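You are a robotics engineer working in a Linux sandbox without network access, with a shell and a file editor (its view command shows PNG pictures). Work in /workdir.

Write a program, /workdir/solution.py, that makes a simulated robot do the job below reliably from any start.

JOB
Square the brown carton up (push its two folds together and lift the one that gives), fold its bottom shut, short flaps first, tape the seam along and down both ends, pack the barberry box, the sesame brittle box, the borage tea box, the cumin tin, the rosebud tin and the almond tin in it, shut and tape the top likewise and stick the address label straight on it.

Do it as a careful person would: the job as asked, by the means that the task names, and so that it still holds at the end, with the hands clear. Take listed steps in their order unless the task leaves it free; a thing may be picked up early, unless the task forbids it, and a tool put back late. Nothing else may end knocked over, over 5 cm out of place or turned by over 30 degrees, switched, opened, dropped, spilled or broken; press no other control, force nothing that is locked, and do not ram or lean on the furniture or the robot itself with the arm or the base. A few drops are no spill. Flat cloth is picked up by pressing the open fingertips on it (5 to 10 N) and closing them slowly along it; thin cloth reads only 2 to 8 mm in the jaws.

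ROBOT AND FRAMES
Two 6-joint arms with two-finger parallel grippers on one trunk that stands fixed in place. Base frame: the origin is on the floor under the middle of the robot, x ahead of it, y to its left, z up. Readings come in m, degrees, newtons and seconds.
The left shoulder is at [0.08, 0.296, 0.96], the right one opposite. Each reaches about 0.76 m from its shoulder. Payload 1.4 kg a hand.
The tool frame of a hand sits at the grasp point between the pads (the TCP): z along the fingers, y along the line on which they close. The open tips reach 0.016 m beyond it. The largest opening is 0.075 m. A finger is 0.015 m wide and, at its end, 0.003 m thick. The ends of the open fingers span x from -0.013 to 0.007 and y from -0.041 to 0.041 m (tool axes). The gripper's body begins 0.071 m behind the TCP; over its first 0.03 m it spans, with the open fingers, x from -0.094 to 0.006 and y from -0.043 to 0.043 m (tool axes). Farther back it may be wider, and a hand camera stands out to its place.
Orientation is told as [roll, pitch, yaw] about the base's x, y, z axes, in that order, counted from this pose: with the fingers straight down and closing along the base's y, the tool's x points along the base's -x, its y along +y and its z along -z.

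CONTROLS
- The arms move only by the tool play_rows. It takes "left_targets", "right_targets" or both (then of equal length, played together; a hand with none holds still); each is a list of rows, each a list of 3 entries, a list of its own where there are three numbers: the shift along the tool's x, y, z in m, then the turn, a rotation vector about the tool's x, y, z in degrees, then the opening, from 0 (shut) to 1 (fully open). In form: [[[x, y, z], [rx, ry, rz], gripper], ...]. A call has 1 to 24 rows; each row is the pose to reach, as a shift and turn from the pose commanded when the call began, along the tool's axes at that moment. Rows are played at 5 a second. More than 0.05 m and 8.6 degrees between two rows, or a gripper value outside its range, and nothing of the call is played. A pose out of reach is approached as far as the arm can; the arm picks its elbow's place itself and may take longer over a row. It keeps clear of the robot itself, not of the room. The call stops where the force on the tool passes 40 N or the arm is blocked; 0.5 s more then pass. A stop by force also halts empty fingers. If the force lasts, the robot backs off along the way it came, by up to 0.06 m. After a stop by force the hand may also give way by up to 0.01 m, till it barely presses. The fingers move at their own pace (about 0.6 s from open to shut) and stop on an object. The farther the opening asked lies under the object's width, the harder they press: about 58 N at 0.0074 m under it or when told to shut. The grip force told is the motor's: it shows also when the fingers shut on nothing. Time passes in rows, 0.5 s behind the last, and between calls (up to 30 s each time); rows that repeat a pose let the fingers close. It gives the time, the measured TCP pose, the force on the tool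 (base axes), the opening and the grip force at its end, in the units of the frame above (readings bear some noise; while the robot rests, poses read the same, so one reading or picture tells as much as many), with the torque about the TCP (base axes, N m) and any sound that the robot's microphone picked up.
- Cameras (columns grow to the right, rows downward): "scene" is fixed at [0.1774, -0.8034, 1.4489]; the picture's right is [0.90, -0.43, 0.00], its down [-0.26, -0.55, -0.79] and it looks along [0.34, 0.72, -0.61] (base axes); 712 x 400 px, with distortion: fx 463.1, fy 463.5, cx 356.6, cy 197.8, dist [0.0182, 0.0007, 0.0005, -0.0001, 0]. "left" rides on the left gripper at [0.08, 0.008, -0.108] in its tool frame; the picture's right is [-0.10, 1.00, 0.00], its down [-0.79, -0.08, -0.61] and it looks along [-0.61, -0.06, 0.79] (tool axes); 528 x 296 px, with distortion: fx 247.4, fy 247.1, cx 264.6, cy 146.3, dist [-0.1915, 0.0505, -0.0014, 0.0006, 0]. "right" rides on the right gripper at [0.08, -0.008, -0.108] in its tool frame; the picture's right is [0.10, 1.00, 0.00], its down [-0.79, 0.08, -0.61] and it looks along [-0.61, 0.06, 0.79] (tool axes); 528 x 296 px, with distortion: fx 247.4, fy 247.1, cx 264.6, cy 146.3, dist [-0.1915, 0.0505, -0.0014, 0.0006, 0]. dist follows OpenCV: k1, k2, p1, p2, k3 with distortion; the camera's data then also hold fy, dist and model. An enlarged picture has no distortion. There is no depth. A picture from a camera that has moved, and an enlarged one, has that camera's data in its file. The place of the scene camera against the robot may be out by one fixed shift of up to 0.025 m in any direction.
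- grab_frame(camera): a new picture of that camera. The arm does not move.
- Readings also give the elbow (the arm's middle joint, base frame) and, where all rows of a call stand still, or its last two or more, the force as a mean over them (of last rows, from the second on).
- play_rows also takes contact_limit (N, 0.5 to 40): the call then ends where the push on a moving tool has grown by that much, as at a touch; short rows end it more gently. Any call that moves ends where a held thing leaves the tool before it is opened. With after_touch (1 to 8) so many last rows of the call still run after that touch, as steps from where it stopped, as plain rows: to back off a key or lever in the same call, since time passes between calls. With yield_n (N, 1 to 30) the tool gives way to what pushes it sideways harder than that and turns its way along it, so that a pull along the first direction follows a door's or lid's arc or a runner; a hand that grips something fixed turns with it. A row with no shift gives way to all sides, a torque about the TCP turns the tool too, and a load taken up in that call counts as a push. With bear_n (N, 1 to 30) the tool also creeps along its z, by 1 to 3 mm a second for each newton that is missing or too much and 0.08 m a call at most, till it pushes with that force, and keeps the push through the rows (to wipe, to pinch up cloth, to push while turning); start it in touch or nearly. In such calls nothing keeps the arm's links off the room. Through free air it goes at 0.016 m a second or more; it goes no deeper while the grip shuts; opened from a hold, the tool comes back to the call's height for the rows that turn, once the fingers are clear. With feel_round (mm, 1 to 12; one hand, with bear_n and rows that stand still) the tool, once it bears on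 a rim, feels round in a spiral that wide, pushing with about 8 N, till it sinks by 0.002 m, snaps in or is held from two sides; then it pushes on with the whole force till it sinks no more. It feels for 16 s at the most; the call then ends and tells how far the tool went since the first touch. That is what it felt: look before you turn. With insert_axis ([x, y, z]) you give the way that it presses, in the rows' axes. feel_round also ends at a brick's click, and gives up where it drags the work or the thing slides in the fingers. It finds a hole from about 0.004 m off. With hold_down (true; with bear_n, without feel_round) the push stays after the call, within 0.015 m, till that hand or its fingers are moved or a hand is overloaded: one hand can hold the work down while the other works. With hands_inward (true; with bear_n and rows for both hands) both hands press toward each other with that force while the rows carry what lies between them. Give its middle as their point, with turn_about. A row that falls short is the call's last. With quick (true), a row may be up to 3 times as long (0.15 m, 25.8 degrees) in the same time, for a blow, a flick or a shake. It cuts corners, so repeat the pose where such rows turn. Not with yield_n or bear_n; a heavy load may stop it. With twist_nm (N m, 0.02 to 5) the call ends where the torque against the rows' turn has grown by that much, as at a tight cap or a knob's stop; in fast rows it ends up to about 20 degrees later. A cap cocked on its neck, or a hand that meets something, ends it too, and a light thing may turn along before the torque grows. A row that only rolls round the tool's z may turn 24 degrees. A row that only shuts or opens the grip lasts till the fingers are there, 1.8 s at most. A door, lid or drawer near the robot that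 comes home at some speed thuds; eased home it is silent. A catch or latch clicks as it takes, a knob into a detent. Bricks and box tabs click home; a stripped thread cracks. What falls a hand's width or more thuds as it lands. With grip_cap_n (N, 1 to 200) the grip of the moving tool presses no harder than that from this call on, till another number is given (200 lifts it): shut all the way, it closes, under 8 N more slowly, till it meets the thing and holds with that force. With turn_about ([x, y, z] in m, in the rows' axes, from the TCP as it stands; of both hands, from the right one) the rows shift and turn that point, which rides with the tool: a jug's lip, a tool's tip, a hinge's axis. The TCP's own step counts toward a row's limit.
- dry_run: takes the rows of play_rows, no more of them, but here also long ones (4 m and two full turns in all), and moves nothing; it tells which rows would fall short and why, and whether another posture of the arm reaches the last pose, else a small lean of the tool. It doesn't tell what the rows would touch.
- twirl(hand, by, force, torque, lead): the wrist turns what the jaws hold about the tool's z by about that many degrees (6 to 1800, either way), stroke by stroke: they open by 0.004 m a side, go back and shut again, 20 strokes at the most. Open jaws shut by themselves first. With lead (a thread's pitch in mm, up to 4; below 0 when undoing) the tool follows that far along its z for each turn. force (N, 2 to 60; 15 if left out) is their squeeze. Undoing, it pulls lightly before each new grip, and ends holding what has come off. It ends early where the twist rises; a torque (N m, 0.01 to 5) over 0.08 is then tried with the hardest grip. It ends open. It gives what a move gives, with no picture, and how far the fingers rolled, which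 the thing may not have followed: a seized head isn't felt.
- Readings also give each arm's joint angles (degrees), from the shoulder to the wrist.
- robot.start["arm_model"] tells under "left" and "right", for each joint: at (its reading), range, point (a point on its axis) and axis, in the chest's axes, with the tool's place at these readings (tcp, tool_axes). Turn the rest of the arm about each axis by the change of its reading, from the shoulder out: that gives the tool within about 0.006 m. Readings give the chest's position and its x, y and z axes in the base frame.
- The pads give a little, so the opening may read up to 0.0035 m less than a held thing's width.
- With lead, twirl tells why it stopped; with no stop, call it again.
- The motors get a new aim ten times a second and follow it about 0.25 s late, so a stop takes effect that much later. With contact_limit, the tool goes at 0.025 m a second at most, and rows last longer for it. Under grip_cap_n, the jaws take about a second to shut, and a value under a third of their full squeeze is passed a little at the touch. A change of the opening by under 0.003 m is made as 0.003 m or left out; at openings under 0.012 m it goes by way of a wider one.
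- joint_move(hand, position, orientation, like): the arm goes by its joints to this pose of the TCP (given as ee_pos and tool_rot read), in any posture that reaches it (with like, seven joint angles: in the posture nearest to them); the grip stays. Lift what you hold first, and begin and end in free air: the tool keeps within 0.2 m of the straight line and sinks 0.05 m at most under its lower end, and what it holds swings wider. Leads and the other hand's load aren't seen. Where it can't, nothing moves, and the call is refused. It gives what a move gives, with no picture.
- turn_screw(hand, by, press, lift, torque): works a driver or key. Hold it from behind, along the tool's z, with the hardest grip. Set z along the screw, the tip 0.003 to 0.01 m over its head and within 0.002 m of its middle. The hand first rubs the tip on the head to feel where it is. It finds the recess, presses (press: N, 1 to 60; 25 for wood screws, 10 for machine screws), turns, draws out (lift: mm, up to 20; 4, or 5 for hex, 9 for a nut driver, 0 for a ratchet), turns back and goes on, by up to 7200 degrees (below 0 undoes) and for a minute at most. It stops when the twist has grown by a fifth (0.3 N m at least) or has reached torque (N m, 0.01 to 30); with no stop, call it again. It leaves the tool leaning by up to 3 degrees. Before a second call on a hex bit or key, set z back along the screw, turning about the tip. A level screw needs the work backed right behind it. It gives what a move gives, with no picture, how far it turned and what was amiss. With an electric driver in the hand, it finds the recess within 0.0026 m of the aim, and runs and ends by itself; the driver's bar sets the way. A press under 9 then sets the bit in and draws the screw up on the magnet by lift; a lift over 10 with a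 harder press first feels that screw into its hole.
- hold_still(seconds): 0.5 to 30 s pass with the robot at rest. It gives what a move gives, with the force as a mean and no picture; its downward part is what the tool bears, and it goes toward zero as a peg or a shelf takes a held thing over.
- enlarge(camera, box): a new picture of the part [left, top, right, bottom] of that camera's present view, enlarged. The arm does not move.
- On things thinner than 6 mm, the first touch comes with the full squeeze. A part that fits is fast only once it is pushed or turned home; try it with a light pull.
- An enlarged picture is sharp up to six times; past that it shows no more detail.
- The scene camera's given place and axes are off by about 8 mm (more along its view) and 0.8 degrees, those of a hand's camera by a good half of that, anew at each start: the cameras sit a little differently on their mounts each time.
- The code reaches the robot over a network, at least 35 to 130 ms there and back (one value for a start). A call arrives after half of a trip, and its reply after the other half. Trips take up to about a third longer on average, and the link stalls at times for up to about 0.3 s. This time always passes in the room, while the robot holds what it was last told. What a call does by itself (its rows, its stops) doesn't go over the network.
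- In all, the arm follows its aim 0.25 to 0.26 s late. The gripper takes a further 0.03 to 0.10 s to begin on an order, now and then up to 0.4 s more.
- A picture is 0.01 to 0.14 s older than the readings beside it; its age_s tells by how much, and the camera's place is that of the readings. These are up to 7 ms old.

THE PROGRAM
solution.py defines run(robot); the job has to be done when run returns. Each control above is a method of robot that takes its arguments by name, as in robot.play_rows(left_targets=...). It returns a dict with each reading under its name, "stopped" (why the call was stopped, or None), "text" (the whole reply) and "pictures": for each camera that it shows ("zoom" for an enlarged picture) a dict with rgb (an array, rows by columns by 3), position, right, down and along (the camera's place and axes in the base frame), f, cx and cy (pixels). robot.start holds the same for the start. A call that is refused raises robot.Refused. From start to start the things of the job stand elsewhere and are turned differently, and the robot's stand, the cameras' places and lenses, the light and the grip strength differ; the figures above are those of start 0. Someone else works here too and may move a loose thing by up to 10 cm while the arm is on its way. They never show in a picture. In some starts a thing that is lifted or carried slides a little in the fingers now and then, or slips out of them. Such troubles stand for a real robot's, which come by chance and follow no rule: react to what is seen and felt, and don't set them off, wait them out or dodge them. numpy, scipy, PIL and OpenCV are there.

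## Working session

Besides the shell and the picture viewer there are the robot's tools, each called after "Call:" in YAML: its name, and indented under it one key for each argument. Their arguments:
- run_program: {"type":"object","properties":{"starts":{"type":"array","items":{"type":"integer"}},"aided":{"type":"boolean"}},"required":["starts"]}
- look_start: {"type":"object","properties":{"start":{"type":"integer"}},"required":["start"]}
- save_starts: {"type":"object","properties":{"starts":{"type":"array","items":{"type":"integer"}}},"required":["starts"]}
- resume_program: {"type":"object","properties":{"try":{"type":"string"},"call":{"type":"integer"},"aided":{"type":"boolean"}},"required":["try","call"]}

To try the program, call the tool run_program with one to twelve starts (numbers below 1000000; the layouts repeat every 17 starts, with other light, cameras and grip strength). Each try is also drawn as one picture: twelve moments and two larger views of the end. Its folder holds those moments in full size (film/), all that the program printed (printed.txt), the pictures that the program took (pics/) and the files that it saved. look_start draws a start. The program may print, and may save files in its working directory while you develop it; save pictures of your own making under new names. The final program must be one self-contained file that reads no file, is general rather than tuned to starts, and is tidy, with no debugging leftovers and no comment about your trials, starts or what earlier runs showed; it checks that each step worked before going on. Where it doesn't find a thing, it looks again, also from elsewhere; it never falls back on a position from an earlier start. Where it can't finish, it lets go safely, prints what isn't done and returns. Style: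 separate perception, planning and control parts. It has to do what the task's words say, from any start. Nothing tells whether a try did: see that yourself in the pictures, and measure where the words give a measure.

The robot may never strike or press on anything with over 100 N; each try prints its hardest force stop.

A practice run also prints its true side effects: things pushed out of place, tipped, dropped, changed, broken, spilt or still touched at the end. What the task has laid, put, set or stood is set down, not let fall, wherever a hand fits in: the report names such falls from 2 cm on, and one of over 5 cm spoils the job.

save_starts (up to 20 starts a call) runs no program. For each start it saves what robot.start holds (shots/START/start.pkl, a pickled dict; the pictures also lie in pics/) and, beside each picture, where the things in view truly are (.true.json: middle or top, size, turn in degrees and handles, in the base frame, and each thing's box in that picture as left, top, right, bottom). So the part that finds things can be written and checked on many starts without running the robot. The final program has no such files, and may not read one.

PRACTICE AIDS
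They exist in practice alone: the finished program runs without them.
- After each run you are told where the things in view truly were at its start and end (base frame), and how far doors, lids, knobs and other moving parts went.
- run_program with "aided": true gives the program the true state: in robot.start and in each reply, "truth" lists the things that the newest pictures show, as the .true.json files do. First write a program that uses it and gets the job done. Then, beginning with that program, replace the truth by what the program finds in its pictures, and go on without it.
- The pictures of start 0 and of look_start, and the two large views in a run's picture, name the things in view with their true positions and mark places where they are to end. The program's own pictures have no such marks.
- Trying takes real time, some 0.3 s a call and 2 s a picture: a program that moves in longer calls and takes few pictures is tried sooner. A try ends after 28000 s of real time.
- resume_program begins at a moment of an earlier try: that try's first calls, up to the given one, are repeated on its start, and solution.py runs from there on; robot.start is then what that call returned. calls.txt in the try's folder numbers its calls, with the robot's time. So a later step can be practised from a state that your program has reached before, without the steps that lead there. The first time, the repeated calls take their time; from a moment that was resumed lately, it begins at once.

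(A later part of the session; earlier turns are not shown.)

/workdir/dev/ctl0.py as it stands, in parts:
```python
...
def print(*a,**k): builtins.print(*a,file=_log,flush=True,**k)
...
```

```bash
cd /workdir && cat dev/ctl0.py && cat dev/coll.py dev/off.py dev/mk.sh
```

```text
# ---- exploration control
import time, pickle
np.set_printoptions(precision=4,suppress=True,linewidth=160)
REC=[]
class Stop(Exception): pass
class Arms:
    verbose=False; strict=True
    def __init__(s,robot):
        s.robot=robot; s.last=robot.start
        if 'left_ee_pos' not in s.last: s.last=robot.hold_still(seconds=0.5)
        s.cmd={h:s.meas(h) for h in HANDS}
        s.grip={h:(0.0 if s.last[h+'_grip_force']>5 else min(1.0,s.last[h+'_grip_width']/0.075)) for h in HANDS}
        if 'CMD0' in globals(): s.cmd=dict(CMD0); s.grip=dict(GRIP0 or s.grip)
        s.truth={}; s.note(s.last)
    def note(s,r):
        for t in r.get('truth',[]): s.truth[t['name']]=t
    def meas(s,h): return pose(s.last[h+'_ee_pos'],from_angles(*s.last[h+'_tool_rot']))
    def force(s,h): return np.array(s.last[h+'_ft_force'])
    def play(s,paths,grips={},say='',**kw):
        n=max(len(p) for p in paths.values())
        for k in range(0,n,24):
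            args={}; ends={}
            for h,p in paths.items():
                p=(list(p)+[p[-1]]*(n-len(p)))[k:k+24]; inv=inverse(s.cmd[h]); s.grip[h]=grips.get(h,s.grip[h])
                args[h+'_targets']=[[[float(x) for x in (inv@t)[:3,3]],[float(x) for x in turn_vector(inv@t)],float(s.grip[h])] for t in p]; ends[h]=p[-1]
            r=s.robot.play_rows(**args,**kw); s.last=r; s.note(r)
            extra=[l for l in r['text'].split('\n') if not l.startswith(('left_','right_','chest','clock','left joints','right joints'))]
            bad=r['stopped'] or any('short' in l for l in extra)
            for h in paths: s.cmd[h]=s.meas(h) if bad else ends[h]
            if bad or s.verbose: print(f"[{r['clock']}] {say}",*[f"{h[0]} {np.array(r[h+'_ee_pos'])} err{np.round((s.meas(h)[:3,3]-ends[h][:3,3])*1000,1)} {gap(s.meas(h),ends[h])[1]:.1f}d F{s.force(h)} w{r[h+'_grip_width']}" for h in paths],(r['stopped'] or '')[:70],*[l[:150] for l in extra if l!=r['stopped']])
            REC.append((r['clock'],{h:s.cmd[h].copy() for h in HANDS},{k:v for k,v in r.items() if k not in('text','pictures')},bool(bad),dict(s.grip))); pickle.dump(REC,open('moves.pkl','wb'))
            if bad and not r['stopped'] and s.strict: raise Stop()
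            if bad: break
        return r
    def line(s,a,way,step=0.04,ang=8):
        out=[]
        for b in way:
            d,t=gap(a,b); n=int(max(1,math.ceil(d/step-1e-6),math.ceil(t/ang-1e-6)))
            out+=[blend(a,b,k/n) for k in range(1,n+1)]; a=b
        return out
    def jline(s,h,a,b):
        qa,qb=joints_for(h,a)[0],joints_for(h,b)[0]
        pts=[arm_frames(h,qa+(qb-qa)*k/200)[1] for k in range(1,200)]+[b]; out=[]; prev=a
        for i,p in enumerate(pts):
            if i==len(pts)-1 or gap(prev,pts[i+1])[0]>0.04 or gap(prev,pts[i+1])[1]>7.5: out.append(p); prev=p
        return out
    def move(s,step=0.04,ang=8,grips={},say='',joint=False,**kw):
        paths={}
        for h in HANDS:
            if h in kw:
                w=kw.pop(h); w=[w] if isinstance(w,np.ndarray) else w
                m=reach_margin(h,w)
                if m<1: print('  !! margin',h,m,[joints_for(h,t)[0].round() for t in w if joints_for(h,t)[1]<1][:1])
                if joint:
                    paths[h]=[]; a=s.cmd[h]
                    for b in w: paths[h]+=s.jline(h,a,b); a=b
                else: paths[h]=s.line(s.cmd[h],w,step,ang)
        return s.play(paths,grips,say,**kw)
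    def fix(s,h,T):
        e=T[:3,3]-s.meas(h)[:3,3]
        return s.move(**{h:shifted(s.cmd[h],e)},say='fix')
    def setgrip(s,h,g,**kw): return s.play({h:[s.cmd[h]]},{h:g},'grip',**kw)
    def look(s,cam='scene',box=None):
        r=s.robot.enlarge(camera=cam,box=box) if box is not None else s.robot.grab_frame(camera=cam)
        s.note(r); return r
    def zoom(s,pt,half=0.2,cam='scene'):
        p=s.scene if hasattr(s,'scene') else s.look('scene')['pictures']['scene']; s.scene=p
        d=np.array(pt)-p['position']; z=d@p['along']; u=p['cx']+p['f']*(d@p['right'])/z; v=p['cy']+p['f']*(d@p['down'])/z; w=p['f']*half/z
        return s.look('scene',[int(max(0,u-w*1.5)),int(max(0,v-w*.84)),int(min(711,u+w*1.5)),int(min(399,v+w*.84))])
    def state(s,say='',hands=()):
        T=s.truth; c=T.get('brown carton')
        nm=lambda n:''.join(w[0] for w in n[13:].replace(' flap','').split())
        print(f"[{s.last['clock']}]",say,c and (c['centre'],c['yaw'],c['tilt']),' '.join(f"{nm(n)}={t['now']:.0f}" for n,t in sorted(T.items()) if 'now' in t and abs(t['now'])>0.6 and nm(n) not in('bw','lw')),*[f"{h[0]}{s.meas(h)[:3,3]} F{s.force(h)}" for h in hands])
def tip(p,R,back=0.016): return pose(np.array(p)-R[:,2]*back,R)

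import builtins
_log=open('log.txt','w')
def print(*a,**k): builtins.print(*a,file=_log,flush=True,**k)
def zoomat(A,cam,pt,w):
    p=A.look(cam)['pictures'][cam]
    d=np.array(pt)-p['position']; z=d@p['along']; x=d@p['right']/z; y=d@p['down']/z; s=1+p['dist'][0]*(x*x+y*y)+p['dist'][1]*(x*x+y*y)**2
    u=p['cx']+p['f']*x*s; v=p['cy']+p['f']*y*s
    H,W=p['rgb'].shape[:2]; u=min(max(u,w),W-w-1); v=min(max(v,w*.56),H-w*.56-1)
    return A.look(cam,[int(u-w),int(v-w*.56),int(u+w),int(v+w*.56)])
def cframe(A):
    T=A.truth; g=lambda n:T.get('brown carton '+n)
    u=unit(np.array((g('front bottom flap') or {}).get('axis',[0,0,0]))-np.array((g('back bottom flap') or {}).get('axis',[0,0,0]))*0+1e-9)
    v=-unit(np.array((g('right wall') or g('left wall') or g('back wall'))['axis']))
    u=unit(u-v*(u@v))
    return pose(T['brown carton']['centre'],np.column_stack([u,v,np.cross(v,u)*1.0]))
def clamp(hand,c,u,lam,p,cam=-1,out=0.0):
    s=1 if hand=='left' else -1
    v=np.cross(u,Z); n=-Z*cosd(p)+v*sind(p)
    z=-s*u*sind(lam)+n*cosd(lam)
    return pose(c+s*u*(0.11+out)-z*0.016,tool_axes(z,-s*u*cam))
SG={'left':1,'right':-1}
def lean(hand,u,lam,p=0):
    v=np.cross(u,Z); n=-Z*cosd(p)+v*sind(p)
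    return tool_axes(-SG[hand]*u*sind(lam)+n*cosd(lam),-v*cosd(p)-Z*sind(p))
def flapgrip(hand,u,e,beta):
    v=np.cross(u,Z); s=-SG[hand]
    return tool_axes((v*cosd(e)-Z*sind(e))*cosd(beta)+s*u*sind(beta),-s*u)
def side(hand,u,lam,cam=1): return clamp(hand,vec(0,0,0),u,lam,0,cam)[:3,:3]
def centre(A):
    T=A.truth; return (np.array(T['brown carton']['centre'])+T['brown carton back wall']['centre'])/2
def twist(h,hinge,u,a,beta,r=0.055):
    s=SG[h]*u; v=np.cross(u,Z); d=Z*cosd(a)-s*sind(a)
    return pose(hinge+d*r,tool_axes(-d*cosd(beta)+v*sind(beta),-v))
def gunframe(t):
    R=turn(Z,t['yaw']); c=np.array(t['centre']); c[2]=0.77
    return pose(c-R@vec(-0.1425,0.0515,0),R)
def gungrip(flip,tau=0,gx=-0.185,gz=-0.002):
    return pose((gx,0.037,gz),tool_axes(-Z*cosd(tau)+X*sind(tau),X if flip else -X))
def gundown(P,H,psi):
    t=level(H); gx=-Z*cosd(psi)-t*sind(psi); gy=-t*cosd(psi)+Z*sind(psi)
    return pose(P,np.column_stack([gx,gy,np.cross(gx,gy)]))
def jcmd(h,T,loads):
    q=joints_for(h,T)[0]; w=np.zeros(6)
    for f,p in loads: w+=np.r_[f,np.cross(p-T[:3,3],f)]
    return arm_frames(h,q+np.degrees(jacobian(h,q).T@w/JOINT_STIFFNESS))[1]
GW=4.4; GC=vec(-0.125,0.045,0)
def guncmd(G,F,push=vec(0,0,0)): return jcmd('right',G@F,[(Z*GW,apply(G,GC)),(push,G[:3,3])])
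def gunstate(A,F,say='',H=None):
    G=A.meas('right')@inverse(F); t=level(H) if H is not None else X
    print(f"[{A.last['clock']}] {say} roller{G[:3,3]} psi{math.degrees(math.atan2(-G[:3,0]@t,-G[2,0])):.1f} side{math.degrees(math.asin(G[2,2])):.1f} F{A.force('right')} M{A.last['right_wrist_torque']}",*[l for l in A.last['text'].split('\n') if not l.startswith(('left_','right_','chest','clock','left joints','right joints'))])
def tube(A,look=True):
    if look: A.look('scene')
    T=A.truth; c=T['brown carton']; u=level(c['yaw']+180); v=np.cross(u,Z); th=(T.get('brown carton right wall') or T.get('brown carton left wall') or {'now':88})['now']
    w=-u*cosd(th)+v*sind(th); p=np.array(c['centre'])+w*0.075; p[2]=0.915
    return p,u,w,th
def tilted(u,lam,beta,cam=None):
    """fingers down; hand leans toward +u by lam, toward -v (robot) by beta"""
    v=np.cross(u,Z); z=unit(-Z-u*math.tan(math.radians(lam))+v*math.tan(math.radians(beta)))
    return tool_axes(z,-v if cam is None else cam)
def pinch(h,c,u,w,beta=32):
    return pose(c+SG[h]*u*0.108+Z*0.058,tool_axes(-Z*cosd(beta)+w*sind(beta),-w))
def shortpush(h,c,u,a,r=0.06,dv=-0.015,beta=20):
    s=SG[h]*u; v=np.cross(u,Z); n=s*cosd(a)+Z*sind(a); lam=np.interp(a,[0,60,120],[20,20,8])
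    return tip(c+s*0.108+v*dv+(Z*cosd(a)-s*sind(a))*r+n*0.005,tilted(u,SG[h]*lam,beta)),-n
def relax(h,T,m=12):
    sd=level(joints_for(h,T)[0][0]+90)
    for a in range(0,60,3):
        R=turned_about(T,T[:3,3],sd,-a)
        if joints_for(h,R)[1]>=m: return R
    return T
def foldpose(h,c,u,a,lam,beta,g,r=0.052,dv=0.0):
    """outer fingertip on the outer face of the short flap; lam>0 leans outward"""
    s=SG[h]*u; v=np.cross(u,Z); n=s*cosd(a)+Z*sind(a)
    R=turn(np.cross(Z,s),lam)@tool_axes(-Z*cosd(beta)+v*sind(beta),-v); y=R[:,1]*np.sign(R[:,1]@s)
    p=c+s*0.108+v*dv+(Z*cosd(a)-s*sind(a))*r+n*0.002
    return pose(p-R[:,2]*0.016-y*max(g*0.0375,0.002),R),p,-n
def foldrow(h,c,u,a,g,dv=0.0,F=None):
    lam=np.interp(a,[0,12,30,70,130],[0,-5,8,14,8]); beta=np.interp(a,[20,80],[32,21])
    T,p,n=foldpose(h,c,u,a,lam,beta,g,dv=dv); F=np.interp(a,[0,14,90],[0,4.5,7]) if F is None else F
    return loaded(h,T,n*F,p),n*F,T
def backpinch(c,u,du=0.065,lam=36):
    return pose(c+u*du+np.cross(u,Z)*0.075+Z*0.068,tool_axes(-Z*cosd(lam)-u*sind(lam),u))
def longrow(h,c,u,b,F,r=0.058,lam=28,beta=32,du=0.0):
    s=SG[h]*np.cross(u,Z); n=s*cosd(b)+Z*sind(b)
    R=turn(np.cross(Z,s),lam)@tool_axes(-Z*cosd(beta)-u*sind(beta),u)
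    p=c+Z*0.004+s*0.075+u*du+(Z*cosd(b)-s*sind(b))*r+n*0.004
    return loaded(h,tip(p,R),-n*F)
def spanrow(c,u,b,F,du=0.075,r=0.055,beta=30):
    R=tool_axes(-Z*cosd(beta)-u*sind(beta),u); half=0.075-r*sind(b)+0.002*cosd(b)
    return loaded('left',tip(c+u*du+Z*(0.004+r*cosd(b)+0.005),R),-Z*F),min(1,half/0.0375)
def longfold(h,sgn,c,u,b,lam,g,du=0.088,beta=42,r=0.054):
    """hand on the long flap at side sgn (+1 back); lean beta toward its own end; outer fingertip on the outer face"""
    s=sgn*np.cross(u,Z); e=SG[h]*u; n=s*cosd(b)+Z*sind(b)
    R=turn(np.cross(Z,s),lam)@tool_axes(-Z*cosd(beta)-e*sind(beta),e); y=R[:,1]*np.sign(R[:,1]@s)
    p=c+Z*0.004+s*0.075+e*du+(Z*cosd(b)-s*sind(b))*r+n*0.002
    return pose(p-R[:,2]*0.016-y*max(g*0.0375,0.002),R),p,-n
def spanshort(c,u,depth,dv=-0.025,beta=22,lam=0,sgn=-1):
    v=np.cross(u,Z); R=turn(np.cross(Z,u),lam)@tool_axes(-Z*cosd(beta)-sgn*v*sind(beta),sgn*v)
    return tip(c-sgn*v*dv-Z*depth,R)
def frontpush(c,u,b,du,lam,beta,cam,r=0.058):
    s=-np.cross(u,Z); n=s*cosd(b)+Z*sind(b)
    R=turn(np.cross(Z,s),lam)@tool_axes(-Z*cosd(beta)-u*sind(beta),level(heading(u)+cam))
    p=c+Z*0.004+s*0.075+u*du+(Z*cosd(b)-s*sind(b))*r+n*0.004
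    return tip(p,R),p,-n
def rollpinch(sgn,c,u,b,beta=72,du=0.092,r=0.052,extra=0):
    s=sgn*np.cross(u,Z); d=Z*cosd(b)-s*sind(b); e=Z*cosd(b+extra)-s*sind(b+extra)
    return pose(c+Z*0.004+s*0.073+u*du+d*r,tool_axes(-e*cosd(beta)-u*sind(beta),-e))
def presspose(c,u,du,dv,h,lam,beta,cam):
    """fingers down, closing across the seam; hand leans to +u by beta, to the front by lam"""
    R=turn(np.cross(Z,-np.cross(u,Z)),lam)@tool_axes(-Z*cosd(beta)-u*sind(beta),u*cam)
    return tip(c+u*du+np.cross(u,Z)*dv+Z*(0.006+h),R)
def heard(A): return ' '.join(l for l in A.last['text'].split('\n') if l.startswith('heard'))
class Roll:
    def __init__(s,A,c,u,F): s.A=A; s.c=c; s.u=u; s.v=np.cross(u,Z); s.F=F; s.d=np.zeros(3)
    def where(s):
        G=s.A.meas('right')@inverse(s.F); e=G[:3,3]-s.c
        return vec(e@s.u,e@s.v,e[2]),math.degrees(math.atan2(-G[:3,0]@s.u,-G[2,0]))
    def go(s,du,z,psi,a=None,Fn=0,Ft=0,gain=0.6,left=None,step=0.005):
        """a: direction of the push, 0 = along +u, 90 = down, 180 = -u"""
        A=s.A; P=s.c+s.u*du+Z*z; n=0*Z if a is None else s.u*cosd(a)-Z*sind(a); t=np.cross(n,s.v)*-1
        s.d-=n*(s.d@n)
        kw={} if left is None else {'left':left}
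        A.move(right=guncmd(gundown(P+s.d,heading(s.u),psi),s.F,n*Fn+t*Ft),step=step,ang=3,**kw)
        w,ps=s.where(); e=P-(s.c+s.u*w[0]+s.v*w[1]+Z*w[2]); e-=n*(e@n); s.d+=gain*e
        f=A.force('right')
        print(f"[{A.last['clock']}] {du*1000:.0f},{z*1000:.0f} a{a} -> {np.round(w*1000,1)} psi{ps:.0f} F{f@s.u:.1f},{f@s.v:.1f},{f[2]:.1f} d{s.d@s.u*1000:.0f},{s.d[2]*1000:.0f}",heard(A))
CU,CZ,RU,RZ,ARC=0.104,-0.002,0.018,0.020,0.03
def prof(s):
    """s=0 start corner begin; returns du,z,a"""
    if s<=0: return -CU-RU,CZ+s,0
    if s<=ARC: a=90*s/ARC; return -CU-RU*cosd(a),CZ+RZ*sind(a),a
    if s<=ARC+2*CU: return s-ARC-CU,CZ+RZ,90
    du,z,a=prof(2*ARC+2*CU-s); return -du,z,180-a
def progress(du,z):
    if du>0: return 2*ARC+2*CU-progress(-du,z)
    if du>-CU and z>CZ-0.01: return ARC+du+CU
    if z<CZ: return z-CZ
    return ARC*math.degrees(math.atan2((z-CZ)/RZ,(-CU-du)/RU))/90
def follow(R,end,psi,Fn,Ft=3.0,left=None,n=40):
    A=R.A; lat=0
    for k in range(n):
        w,ps=R.where(); s=progress(w[0],w[2])
        if s>end-0.002: return Ft
        corner=min(abs(s-ARC/2),abs(s-1.5*ARC-2*CU))<ARC/2+0.012
        ds=0.005 if corner else 0.012
        du,z,a=prof(s+ds); a=prof(s+ds/2)[2]
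        nn=R.u*cosd(a)-Z*sind(a); t=-np.cross(nn,R.v); lat-=0.4*w[1]; f=nn*Fn(a)+t*Ft
        kw={} if left is None else {'left':left(f)}
        A.move(right=guncmd(gundown(R.c+R.u*du+Z*z+R.v*lat,heading(R.u),psi(s+ds)),R.F,f),step=0.01,ang=4,**kw)
        if A.last['stopped']: raise Stop()
        w,ps=R.where(); s2=progress(w[0],w[2]); g=A.force('right')
        print(f"s{s2*1000:.0f} a{a:.0f} Ft{Ft:.1f} {np.round(w*1000)} psi{ps:.0f} F{g@R.u:.0f},{g[2]:.0f}",heard(A))
        Ft=float(np.clip(Ft+np.clip((s+ds-s2)/ds,-2,1)*0.8,-2,9))
    raise Stop()
def anchor(c,u,du,dv,lam,hd,cam):
    d=level(heading(u)+hd)
    return tip(c+u*du+np.cross(u,Z)*dv+Z*0.006,tool_axes(-Z*cosd(lam)-d*sind(lam),level(heading(u)+cam)))
def sideclamp(h,c,H,p,lam=35,out=0.0): return clamp(h,c,level(H),lam,p,-1,out-0.033)
def rollpath(c0,H0,c1,H1,zl,p0=58,p1=-32,n=10,lam=55,off=vec(0,0,0)):
    """rows of (centre,H,p) for one quarter turn"""
    out=[(c0+Z*(zl-c0[2])*k,H0,p0) for k in(0.5,1)]
    for k in np.linspace(0,1,n+1)[1:]:
        c=c0+(c1-c0)*k; c[2]=zl; out.append((c,H0+(H1-H0)*min(1,k*1.6),p0+(p1-p0)*k))
    out+=[(c1+Z*(zl-c1[2])*k,H1,p1) for k in(0.5,0.2,0)]
    return out
def quarter(A,c0,H0,c1,H1,height,F=8,g=0.6,p0=58,p1=-32,lam=55,grab=True,dl=0):
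    """clamp at c0, turn a quarter, set down at c1. height(angle)=least clamp height"""
    S=lambda h,c,H,p,out=0: sideclamp(h,c,H,p,lam,out)@(pose((0,0,.016))@pose(axes=turn(Y,dl*(h=='left')))@pose((0,0,-.016)))
    def L(c,H,p,F,w=0.5): return {h:loaded(h,S(h,c,H,p),-SG[h]*level(H)*F+Z*w) for h in HANDS}
    if grab:
        A.move(**{h:S(h,c0+Z*0.01,H0,p0,0.035) for h in HANDS},grips={h:g for h in HANDS},joint=True)
    A.move(**{h:S(h,c0,H0,p0,0.025) for h in HANDS})
    E={h:S(h,c0,H0,p0,0.025)[:3,3]-A.meas(h)[:3,3] for h in HANDS}; print('err',E)
    put=lambda D: {h:shifted(D[h],E[h]) for h in HANDS}
    A.move(**put(L(c0,H0,p0,0,0)),step=0.008); A.move(**put(L(c0,H0,p0,F,0)),step=0.008); A.look(); A.state('clamped',HANDS)
    R=[L(c0+Z*0.02,H0,p0,F)]
    for k in np.linspace(0,1,13)[1:]:
        c=c0+(c1-c0)*k; c[2]=height(90*k)+0.018; R.append(L(c,H0+(H1-H0)*min(1,k*1.6),p0+(p1-p0)*k,F))
    A.move(**{h:[put(r)[h] for r in R[:7]] for h in HANDS}); A.look(); A.state('half',HANDS)
    A.move(**{h:[put(r)[h] for r in R[7:]] for h in HANDS}); A.look(); A.state('turned',HANDS)
    A.move(**put(L(c1-Z*0.004,H1,p1,F,0)),step=0.008); A.look(); A.state('down',HANDS)
    A.move(**put({h:S(h,c1,H1,p1,0.03) for h in HANDS}),step=0.01); A.look(); A.state('free',HANDS)
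def angles_of(R): return [float(x) for x in Rotation.from_matrix(R@FINGERS_DOWN.T).as_euler('xyz',degrees=True)]
def jump(A,h,T):
    r=A.robot.joint_move(hand=h,position=[float(x) for x in T[:3,3]],orientation=angles_of(T[:3,:3])); A.last=r; A.cmd[h]=T
    print('jump',h,(T[:3,3]-A.meas(h)[:3,3]),round(gap(T,A.meas(h))[1],1),r['stopped'])
def tippath(c,H0,H1,th,dv=-0.04,hh=0.115,slide=0.165,lift=0.006,c1=None):
    k=th/90; u=level(H0+(H1-H0)*min(1,k*1.5)); v=np.cross(u,Z); r=(dv-0.075,hh); cc_=c if c1 is None else c+(c1-c)*k
    p=vec(cc_[0],cc_[1],0.74)+v*(0.075-slide*k*k+r[0]*cosd(th)+r[1]*sind(th))+Z*(-r[0]*sind(th)+r[1]*cosd(th)+lift*sind(2*th))
    return p,u
def endtip(h,p,u,pp,lam=35,out=0.0): return tip(p+SG[h]*u*(0.112+out),lean(h,u,lam,pp))
def walltip(h,p,H,pp,lam=35,out=0.0): return tip(p+SG[h]*level(H)*(0.077+out),lean(h,level(H),lam,pp))
def rollrows(p0,H0,p1,H1,r,pp0,pp1,n=12,lift=0.008):
    """r=(back,up) from the pivot edge to the clamp"""
    out=[]
    for k in np.linspace(0,1,n+1):
        th=90*k; p=p0+(p1-p0)*k; p[2]=0.74+r[0]*sind(th)+r[1]*cosd(th)+lift*sind(2*th)
        out.append((p,H0+(H1-H0)*min(1,k*1.5),pp0+(pp1-pp0)*k))
    return out
def labelframe(t): return pose(t['centre'],turn(Z,t['yaw']+90))
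def labelgrip(phi,el,cam,back=0.014):
    """label frame: x away from robot. phi=heading of fingers, el=dip"""
    z=level(phi)*cosd(el)-Z*sind(el); lat=-np.sign(phi)*np.interp(abs(phi),[15,50],[0,0.022])
    return tip(vec(-0.057+np.interp(abs(phi),[0,90],[0.02,0.014]),lat,0),tool_axes(z,level(phi+90*cam)))
# offline clearance model: clouds of (x,y,z,r)
from scipy.spatial.distance import cdist
def _boxpts(lo,hi,step):
    g=[np.linspace(a,b,max(2,int(round((b-a)/step))+1)) for a,b in zip(lo,hi)]
    P=np.array(np.meshgrid(*g,indexing='ij')).reshape(3,-1).T
    m=np.zeros(len(P),bool)
    for k in range(3): m|=(P[:,k]==lo[k])|(P[:,k]==hi[k])
    return np.c_[P[m],np.zeros(m.sum())]
_H={}
def handcloud(g):
    if g in _H: return _H[g]
    o=g*37.5; P=[]
    for z in np.linspace(16,-60,11):
        xm=np.interp(-z,[-16,24,39,50],[-8,-40,-62,-95]); t=min(23,2+21*(16-z)/61)
        for x in np.linspace(xm,6,max(2,int((6-xm)/14)+1)):
            for s in(-1,1): P+=[(x,s*o,z,0),(x,s*(o+t),z,0)]
    P=np.vstack([P,_boxpts((-95,-41,-85),(6,41,-62),16),[(-44,0,z,28) for z in(-100,-120,-140)],[(x,0,-120,6) for x in range(-10,80,12)],[(92,0,-115,16)]])
    _H[g]=P/1000; return _H[g]
def put(T,C): return np.c_[apply(T,C[:,:3]),C[:,3]]
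def armcloud(h,T,g):
    q=joints_for(h,T)[0]; p=arm_frames(h,q)[0]; S=[]
    lk=unit(p[3]-p[2]); sd=level(q[0]+90); J=pose(p[3],np.column_stack([np.cross(sd,lk),sd,lk]))
    for a,b,r in((0,1,.042),(1,2,.033)):
        for k in np.linspace(0,0.92,8): S.append((*(p[a]+(p[b]-p[a])*k),r))
    W=np.array([(-.076,0,.007,.031),(-.075,0,-.058,.024),(0,0,0,.03),(0,.02,-.074,.033),(0,-.02,-.074,.033)])
    return np.vstack([put(T,handcloud(g)),put(J,W),S])
_G=[(0,0,z,.012) for z in(-.015,0,.015)]+[(-.012,.0256,z,0) for z in(-.024,0,.024)]+[(-.1064+.0545*cosd(a),.0605+.0545*sind(a),z,0) for a in range(0,360,15) for z in(-.03,0,.026)]+[(x,.037,0,.017) for x in np.linspace(-.17,-.285,8)]+[(x,-x*.08-.012,-.03,0) for x in np.linspace(0,-.17,10)]
GUNC=np.array(_G)
def cc(A,B): return (cdist(A[:,:3],B[:,:3])-A[:,3:]-B[:,3]).min()
def boxd(C,T,half):
    d=np.abs(apply(inverse(T),C[:,:3]))-half
    return (np.linalg.norm(np.maximum(d,0),axis=1)+np.minimum(d.max(1),0)-C[:,3]).min()
def bodyd(C):
    C=C[:-16] if len(C)>200 else C
    return min(boxd(C,pose((0,0,.45)),vec(.172,.45,.445)),*[(np.hypot(C[:,0]-.06,C[:,1]-s*.3)-.07-C[:,3]+np.maximum(0,C[:,2]-1.03)).min() for s in(1,-1)])
def flapplates(c,u,zh,ang):
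    """ang: dict l,r,f,b -> (pose, half)"""
    v=np.cross(u,Z); out={}
    for k,(n,w,hw,dz) in dict(l=(u,v,.069,0),r=(-u,v,.069,0),f=(-v,u,.104,.004),b=(v,u,.104,.004)).items():
        d=Z*cosd(ang[k])-n*sind(ang[k]); hp=vec(c[0],c[1],zh+dz)+n*(.108 if k in'lr' else .073)
        out[k]=(pose(hp+d*.0375,np.column_stack([w,d,np.cross(w,d)])),vec(hw,.0375,.002))
    return out
import os
exec(open('/workdir/src/a_geom.py').read())
_s=open('/workdir/dev/ctl0.py').read().replace("open('log.txt','w')","__import__('sys').stdout"); exec(_s)
exec(open('/workdir/dev/coll.py').read())
#!/bin/bash
# usage: mk.sh exp.py [try call] -> solution.py for exploration
cd /workdir; cat src/a_geom.py dev/ctl0.py "$1" > solution.py; [ -n "$2" ] && python3 dev/res.py $2 $3 >> solution.py; python3 -m py_compile solution.py
cat >> solution.py <<'EOT'
_run=run
def run(robot):
    try: _run(robot)
    except Stop: print('STOP')
EOT
```

```bash
cd /workdir && ls runs/061_start13 runs/061_start13/* | head -30; python3 - <<'E'
import pickle,glob
f=glob.glob('runs/061_start13/**/cal.pkl',recursive=True)[0]
D=pickle.load(open(f,'rb'))
print(f,len(D))
for i in (0,1,30,54):
    c,p,r,t=D[i]
    print(c,{k:(v if k!='rgb' else v.shape) for k,v in p.items()})
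print(D[1][2]); print(D[0][3][:3])
E
```

```text
runs/061_start13/cal.pkl
runs/061_start13/calls.txt
runs/061_start13/film.png
runs/061_start13/log.txt
runs/061_start13/moves.pkl
runs/061_start13/printed.txt
runs/061_start13/solution.py

runs/061_start13:
cal.pkl
calls.txt
film
film.png
log.txt
moves.pkl
pics
printed.txt
solution.py

runs/061_start13/film:
00_0s.png
01_11s.png
02_24s.png
03_36s.png
04_49s.png
05_64s.png
06_77s.png
07_89s.png
08_102s.png
09_117s.png
runs/061_start13/cal.pkl 58
scene {'position': array([ 0.0925, -0.8158,  1.4074]), 'right': array([ 0.8604, -0.5096,  0.    ]), 'down': array([-0.2646, -0.4468, -0.8546]), 'along': array([ 0.4355,  0.7353, -0.5193]), 'f': 523.5, 'cx': 356.6, 'cy': 197.8, 'fy': 524.0, 'dist': array([ 0.0182,  0.0007,  0.0005, -0.0001,  0.    ]), 'model': 'radial', 'age_s': 0.123, 'rgb': (400, 712, 3)}
left {'position': array([0.3261, 0.1977, 1.0931]), 'right': array([0.2318, 0.969 , 0.0853]), 'down': array([ 0.4765, -0.1896,  0.8585]), 'along': array([ 0.8481, -0.1584, -0.5056]), 'f': 247.4, 'cx': 264.6, 'cy': 146.3, 'fy': 247.1, 'dist': array([-0.1915,  0.0505, -0.0014,  0.0006,  0.    ]), 'model': 'radial', 'age_s': 0.105, 'rgb': (296, 528, 3)}
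right {'position': array([ 0.2024, -0.1944,  1.0309]), 'right': array([0.5322, 0.1002, 0.8406]), 'down': array([ 0.0715, -0.9947,  0.0733]), 'along': array([ 0.8436,  0.021 , -0.5366]), 'f': 247.4, 'cx': 264.6, 'cy': 146.3, 'fy': 247.1, 'dist': array([-0.1915,  0.0505, -0.0014,  0.0006,  0.    ]), 'model': 'radial', 'age_s': 0.108, 'rgb': (296, 528, 3)}
scene {'position': array([ 0.0925, -0.8158,  1.4074]), 'right': array([ 0.8604, -0.5096,  0.    ]), 'down': array([-0.2646, -0.4468, -0.8546]), 'along': array([ 0.4355,  0.7353, -0.5193]), 'f': 1043.9, 'cx': 6.0, 'cy': 393.2, 'age_s': 0.132, 'rgb': (398, 712, 3)}
{'stopped': None, 'clock': 6.6, 'left_ee_pos': [0.4391, 0.176, 1.0224], 'left_tool_rot': [3.0, -22.1, -9.5], 'left_ft_force': [-2.3, 0.9, -2.9], 'left_wrist_torque': [-0.06, 0.0, -0.01], 'left_grip_width': 0.075, 'left_grip_force': 0.0, 'left_joint angles': [19.9, 18.8, 0.0, 73.1, 66.9, 96.9, 9.8], 'left_elbow': [0.159, 0.2641, 1.2099], 'right_ee_pos': [0.2236, -0.4993, 1.0365], 'right_tool_rot': [-0.2, -29.7, -50.1], 'right_ft_force': [1.1, -0.6, 0.9], 'right_wrist_torque': [0.02, 0.03, -0.01], 'right_grip_width': 0.075, 'right_grip_force': 0.1, 'right_joint angles': [-50.6, -19.6, 0.0, 109.9, 59.9, 89.9, -0.5], 'right_elbow': [0.0172, -0.2471, 1.2089], "left joints allow a turn about the tool's z of": [130.0, -110.0], 'chest position': [0.0, 0.0, 0.96], 'chest axes': [[1.0, 0.0, 0.0], [0.0, 1.0, 0.0], [0.0, 0.0, 1.0]], 'truth': [{'name': 'brown carton', 'centre': [0.398, 0.084, 0.742], 'size': [0.22, 0.101, 0.004], 'yaw': -90.0, 'tilt': 0, 'foot_top_z': [0.74, 0.743]}, {'name': 'barberry box', 'centre': [0.627, 0.404, 0.758], 'size': [0.084, 0.05, 0.036], 'yaw': -34.0, 'tilt': 0, 'foot_top_z': [0.74, 0.776]}, {'name': 'brown carton inside', 'top': [0.353, 0.084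, 0.818], 'size': [0.208, 0.138], 'yaw': -90.0}, {'name': 'sesame brittle box', 'centre': [0.387, 0.292, 0.755], 'size': [0.09, 0.048, 0.03], 'yaw': 38.0, 'tilt': 0, 'foot_top_z': [0.74, 0.77]}, {'name': 'borage tea box', 'centre': [0.587, 0.266, 0.76], 'size': [0.072, 0.046, 0.04], 'yaw': -62.0, 'tilt': 0, 'foot_top_z': [0.74, 0.78]}, {'name': 'cumin tin', 'centre': [0.424, 0.397, 0.759], 'size': [0.05, 0.05, 0.038], 'yaw': -56.0, 'tilt': 0, 'foot_top_z': [0.74, 0.778]}, {'name': 'rosebud tin', 'centre': [0.282, 0.316, 0.76], 'size': [0.052, 0.052, 0.04], 'yaw': 137.0, 'tilt': 0, 'foot_top_z': [0.74, 0.78]}, {'name': 'almond tin', 'centre': [0.305, 0.409, 0.76], 'size': [0.054, 0.054, 0.04], 'yaw': -60.0, 'tilt': 0, 'foot_top_z': [0.74, 0.78]}, {'name': 'address label', 'centre': [0.558, -0.449, 0.815], 'size': [0.076, 0.114, 0.0], 'yaw': -81.0, 'tilt': 0, 'foot_top_z': [0.814, 0.816]}, {'name': 'brown carton left wall', 'centre': [0.398, 0.119, 0.748], 'moves': 'turns', 'axis': [-1.0, 0.01, 0.0], 'pivot': [0.397, 0.044, 0.749], 'now': 2.0, 'shut_open': [90.0, 0.0]}, {'name': 'brown carton left top flap', 'centre': [0.483, 0.119, 0.748], 'handles': [[0.513, 0.118, 0.748]], 'moves': 'turns', 'axis': [0.01, 1.0, -0.03], 'pivot': [0.445, 0.119, 0.748], 'now': 0.0, 'shut_open': [90.0, 0.0]}, {'name': 'brown carton front top flap', 'centre': [0.487, 0.083, 0.742], 'handles': [[0.516, 0.083, 0.742]], 'moves': 'turns', 'axis': [-0.01, -1.0, 0.0], 'pivot': [0.448, 0.084, 0.742], 'now': 0.0, 'shut_open': [90.0, 0.0]}, {'name': 'brown carton left bottom flap', 'centre': [0.313, 0.12, 0.748], 'handles': [[0.283, 0.096, 0.749]], 'moves': 'turns', 'axis': [-0.01, -1.0, 0.03], 'pivot': [0.351, 0.12, 0.748], 'now': 0.0, 'shut_open': [90.0, 0.0]}, {'name': 'brown carton front bottom flap',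 'centre': [0.309, 0.085, 0.742], 'handles': [[0.279, 0.121, 0.742]], 'moves': 'turns', 'axis': [0.01, 1.0, 0.0], 'pivot': [0.347, 0.084, 0.742], 'now': 0.0, 'shut_open': [90.0, 0.0]}, {'name': 'brown carton back wall', 'centre': [0.397, -0.066, 0.751], 'moves': 'turns', 'axis': [-1.0, 0.01, 0.0], 'pivot': [0.396, -0.176, 0.749], 'now': 178.0, 'shut_open': [90.0, 0.0]}, {'name': 'brown carton back top flap', 'centre': [0.485, -0.066, 0.751], 'handles': [[0.515, -0.067, 0.751]], 'moves': 'turns', 'axis': [0.01, 1.0, 0.0], 'pivot': [0.447, -0.066, 0.751], 'now': 0.0, 'shut_open': [90.0, 0.0]}]}
[{'name': 'brown carton', 'centre': [0.398, 0.084, 0.742], 'size': [0.22, 0.101, 0.004], 'yaw': -90.0, 'tilt': 0, 'foot_top_z': [0.74, 0.743]}, {'name': 'barberry box', 'centre': [0.627, 0.404, 0.758], 'size': [0.084, 0.05, 0.036], 'yaw': -34.0, 'tilt': 0, 'foot_top_z': [0.74, 0.776]}, {'name': 'brown carton inside', 'top': [0.353, 0.084, 0.818], 'size': [0.208, 0.138], 'yaw': -90.0}]
```

```bash
cd /workdir && cat dev/mont.py dev/show.py && python3 - <<'E'
import pickle,cv2,numpy as np
D=pickle.load(open('runs/061_start3/cal.pkl','rb'))
ims=[cv2.resize(D[i][1]['rgb'],(528,296),interpolation=cv2.INTER_AREA) for i in (0,1,2,7,9,17,27,35,48)]
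cv2.imwrite('view/a.png',np.vstack([np.hstack(ims[k:k+3]) for k in (0,3,6)])[:,:,::-1])
E
```

```text
import sys
from PIL import Image, ImageDraw
def mont(files,out,cols=3,scale=1.0,labels=None):
    ims=[Image.open(f).convert('RGB') if isinstance(f,str) else f for f in files]
    if scale!=1: ims=[i.resize((int(i.width*scale),int(i.height*scale)),Image.LANCZOS) for i in ims]
    w=max(i.width for i in ims);h=max(i.height for i in ims)
    rows=(len(ims)+cols-1)//cols
    M=Image.new('RGB',(w*cols,h*rows))
    for k,i in enumerate(ims):
        M.paste(i,((k%cols)*w,(k//cols)*h))
        t=labels[k] if labels else (files[k][-40:] if isinstance(files[k],str) else str(k))
        ImageDraw.Draw(M).text(((k%cols)*w+3,(k//cols)*h+3),t,fill=(0,255,255))
    M.save(out)
if __name__=='__main__':
    mont(sys.argv[4:],sys.argv[1],int(sys.argv[2]),float(sys.argv[3]))
import sys,glob
sys.path.insert(0,'/workdir/dev')
from mont import mont
d=sorted(glob.glob('/workdir/runs/*'))[-1] if len(sys.argv)<4 else glob.glob('/workdir/runs/'+sys.argv[3]+'*')[0]
f=[x for x in sorted(glob.glob(d+'/pics/*.png')) if '/000_' not in x and '_scene' not in x][-int(__import__('os').environ.get('N',99)):]
mont(f,'/workdir/view/a.png',int(sys.argv[1]),float(sys.argv[2]),[x.split('/')[-1] for x in f]); print(d,len(f))
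```

View /workdir/view/a.png

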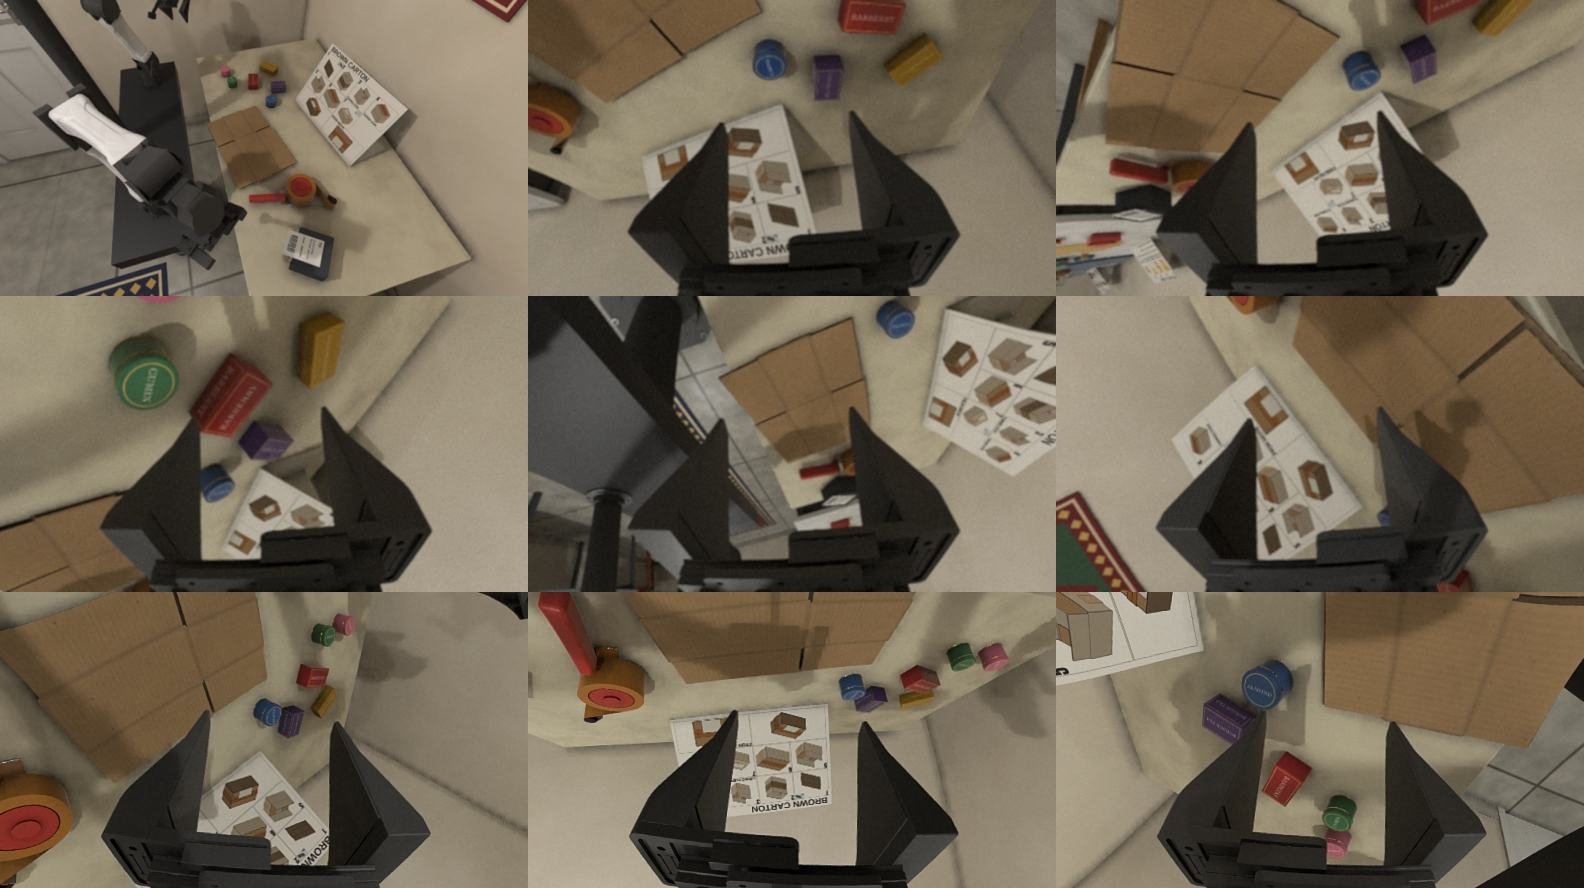

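```bash
cd /workdir && ls shots/0 shots/0/pics; python3 - <<'E'
import pickle,cv2,numpy as np
ims=[]
for s in range(17):
    S=pickle.load(open(f'shots/{s}/start.pkl','rb'))
    ims.append(cv2.resize(S['pictures']['scene']['rgb'],(400,225),interpolation=cv2.INTER_AREA))
ims+= [ims[0]*0]*3
cv2.imwrite('view/a.png',np.vstack([np.hstack(ims[k:k+4]) for k in range(0,20,4)])[:,:,::-1])
E
```

```text
shots/0:
pics
start.pkl

shots/0/pics:
000_left.json
000_left.png
000_left.true.json
000_right.json
000_right.png
000_right.true.json
000_scene.json
000_scene.png
000_scene.true.json
```

View /workdir/view/a.png

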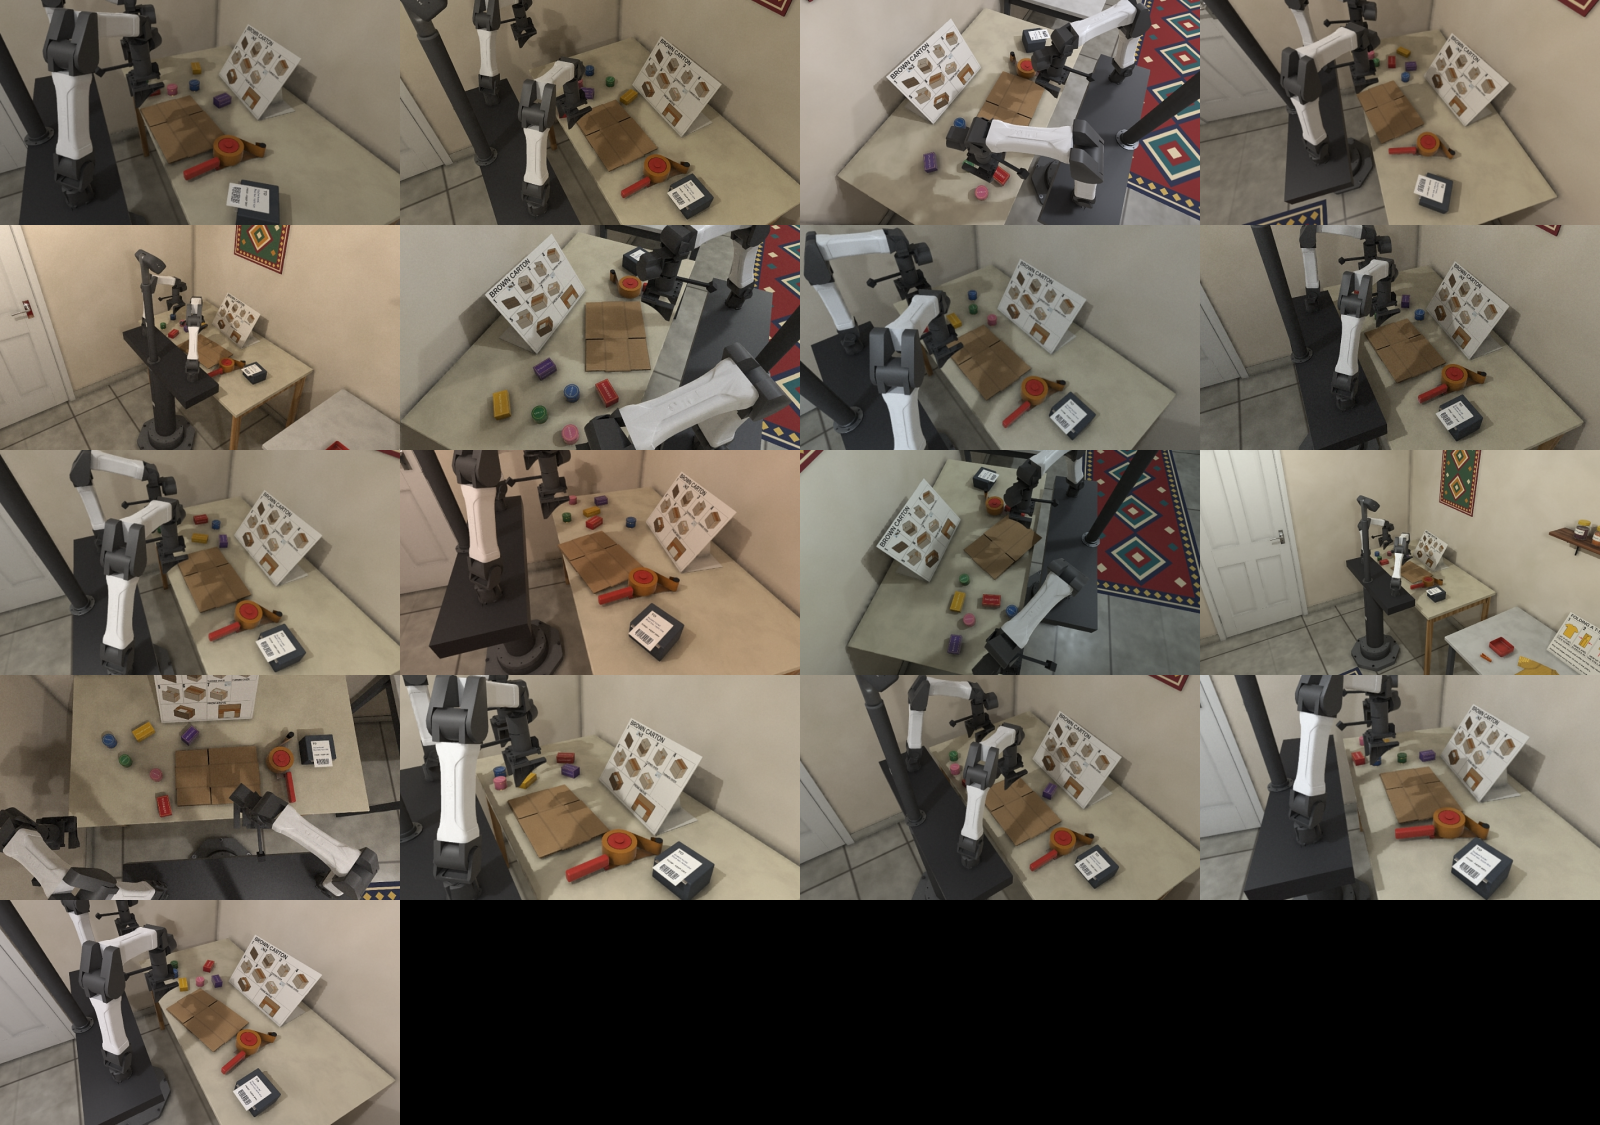

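```bash
cd /workdir && cat > dev/col0.py <<'E'
exec(open('/workdir/dev/off.py').read())
import json,glob
def proj(p,P):
    d=np.atleast_2d(P)-p['position']; z=d@p['along']; x=d@p['right']/z; y=d@p['down']/z; k=p.get('dist',np.zeros(5)); r=x*x+y*y; s=1+k[0]*r+k[1]*r*r
    return np.c_[p['cx']+p['f']*x*s,p['cy']+p['f']*y*s]
from collections import defaultdict
C=defaultdict(list)
def lc(rgb): 
    a=np.log(rgb.astype(float)+4); return np.stack([a[...,0]-a[...,1],a[...,2]-a[...,1],a.mean(-1)],-1)
for s in range(17):
    S=pickle.load(open(f'shots/{s}/start.pkl','rb')); p=S['pictures']['scene']; T={t['name']:t for t in json.load(open(f'shots/{s}/pics/000_scene.true.json'))['things']}
    L=lc(cv2.GaussianBlur(p['rgb'],(0,0),0.7))
    g=np.array([(x,y,.74) for x in np.arange(.35,.65,.02) for y in np.arange(-.55,.5,.02)]); uv=proj(p,g).round().astype(int); ok=(uv[:,0]>=0)&(uv[:,0]<712)&(uv[:,1]>=0)&(uv[:,1]<400); v=L[uv[ok,1],uv[ok,0]]
    v=v[v[:,2]>np.percentile(v[:,2],55)]; w=np.median(v,0); C['table'].append(w)
    for n,t in T.items():
        if n.endswith(('box','tin')) or n=='brown carton':
            uv=proj(p,t['centre'])[0].round().astype(int); P=L[uv[1]-6:uv[1]+7,uv[0]-6:uv[0]+7].reshape(-1,3)-w
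            if len(P)==0: continue
            r=np.hypot(P[:,0],P[:,1]); C[n].append(np.median(P[r>=np.percentile(r,60)],0))
for n,v in C.items(): v=np.array(v); print(n,len(v),np.percentile(v,[15,50,85],axis=0).T.round(2).tolist())
E
python3 dev/col0.py
```

```text
table 17 [[0.05, 0.07, 0.1], [-0.21, -0.18, -0.14], [4.76, 4.84, 4.95]]
brown carton 15 [[0.16, 0.17, 0.18], [-0.21, -0.2, -0.18], [-0.59, -0.48, -0.34]]
barberry box 17 [[-0.04, 0.76, 1.06], [-0.03, 0.11, 0.15], [-1.06, -0.88, -0.69]]
sesame brittle box 17 [[-0.05, 0.21, 0.23], [-1.05, -0.86, 0.15], [-1.01, -0.57, -0.27]]
borage tea box 17 [[0.03, 0.18, 0.21], [0.15, 0.55, 0.64], [-1.09, -0.82, -0.64]]
cumin tin 17 [[-0.45, -0.32, -0.02], [-0.27, -0.13, 0.07], [-1.18, -0.93, -0.64]]
rosebud tin 17 [[0.09, 0.48, 0.52], [0.16, 0.24, 0.33], [-0.82, -0.43, -0.2]]
almond tin 17 [[-0.38, -0.25, -0.07], [0.16, 0.46, 0.53], [-1.03, -0.85, -0.58]]
```

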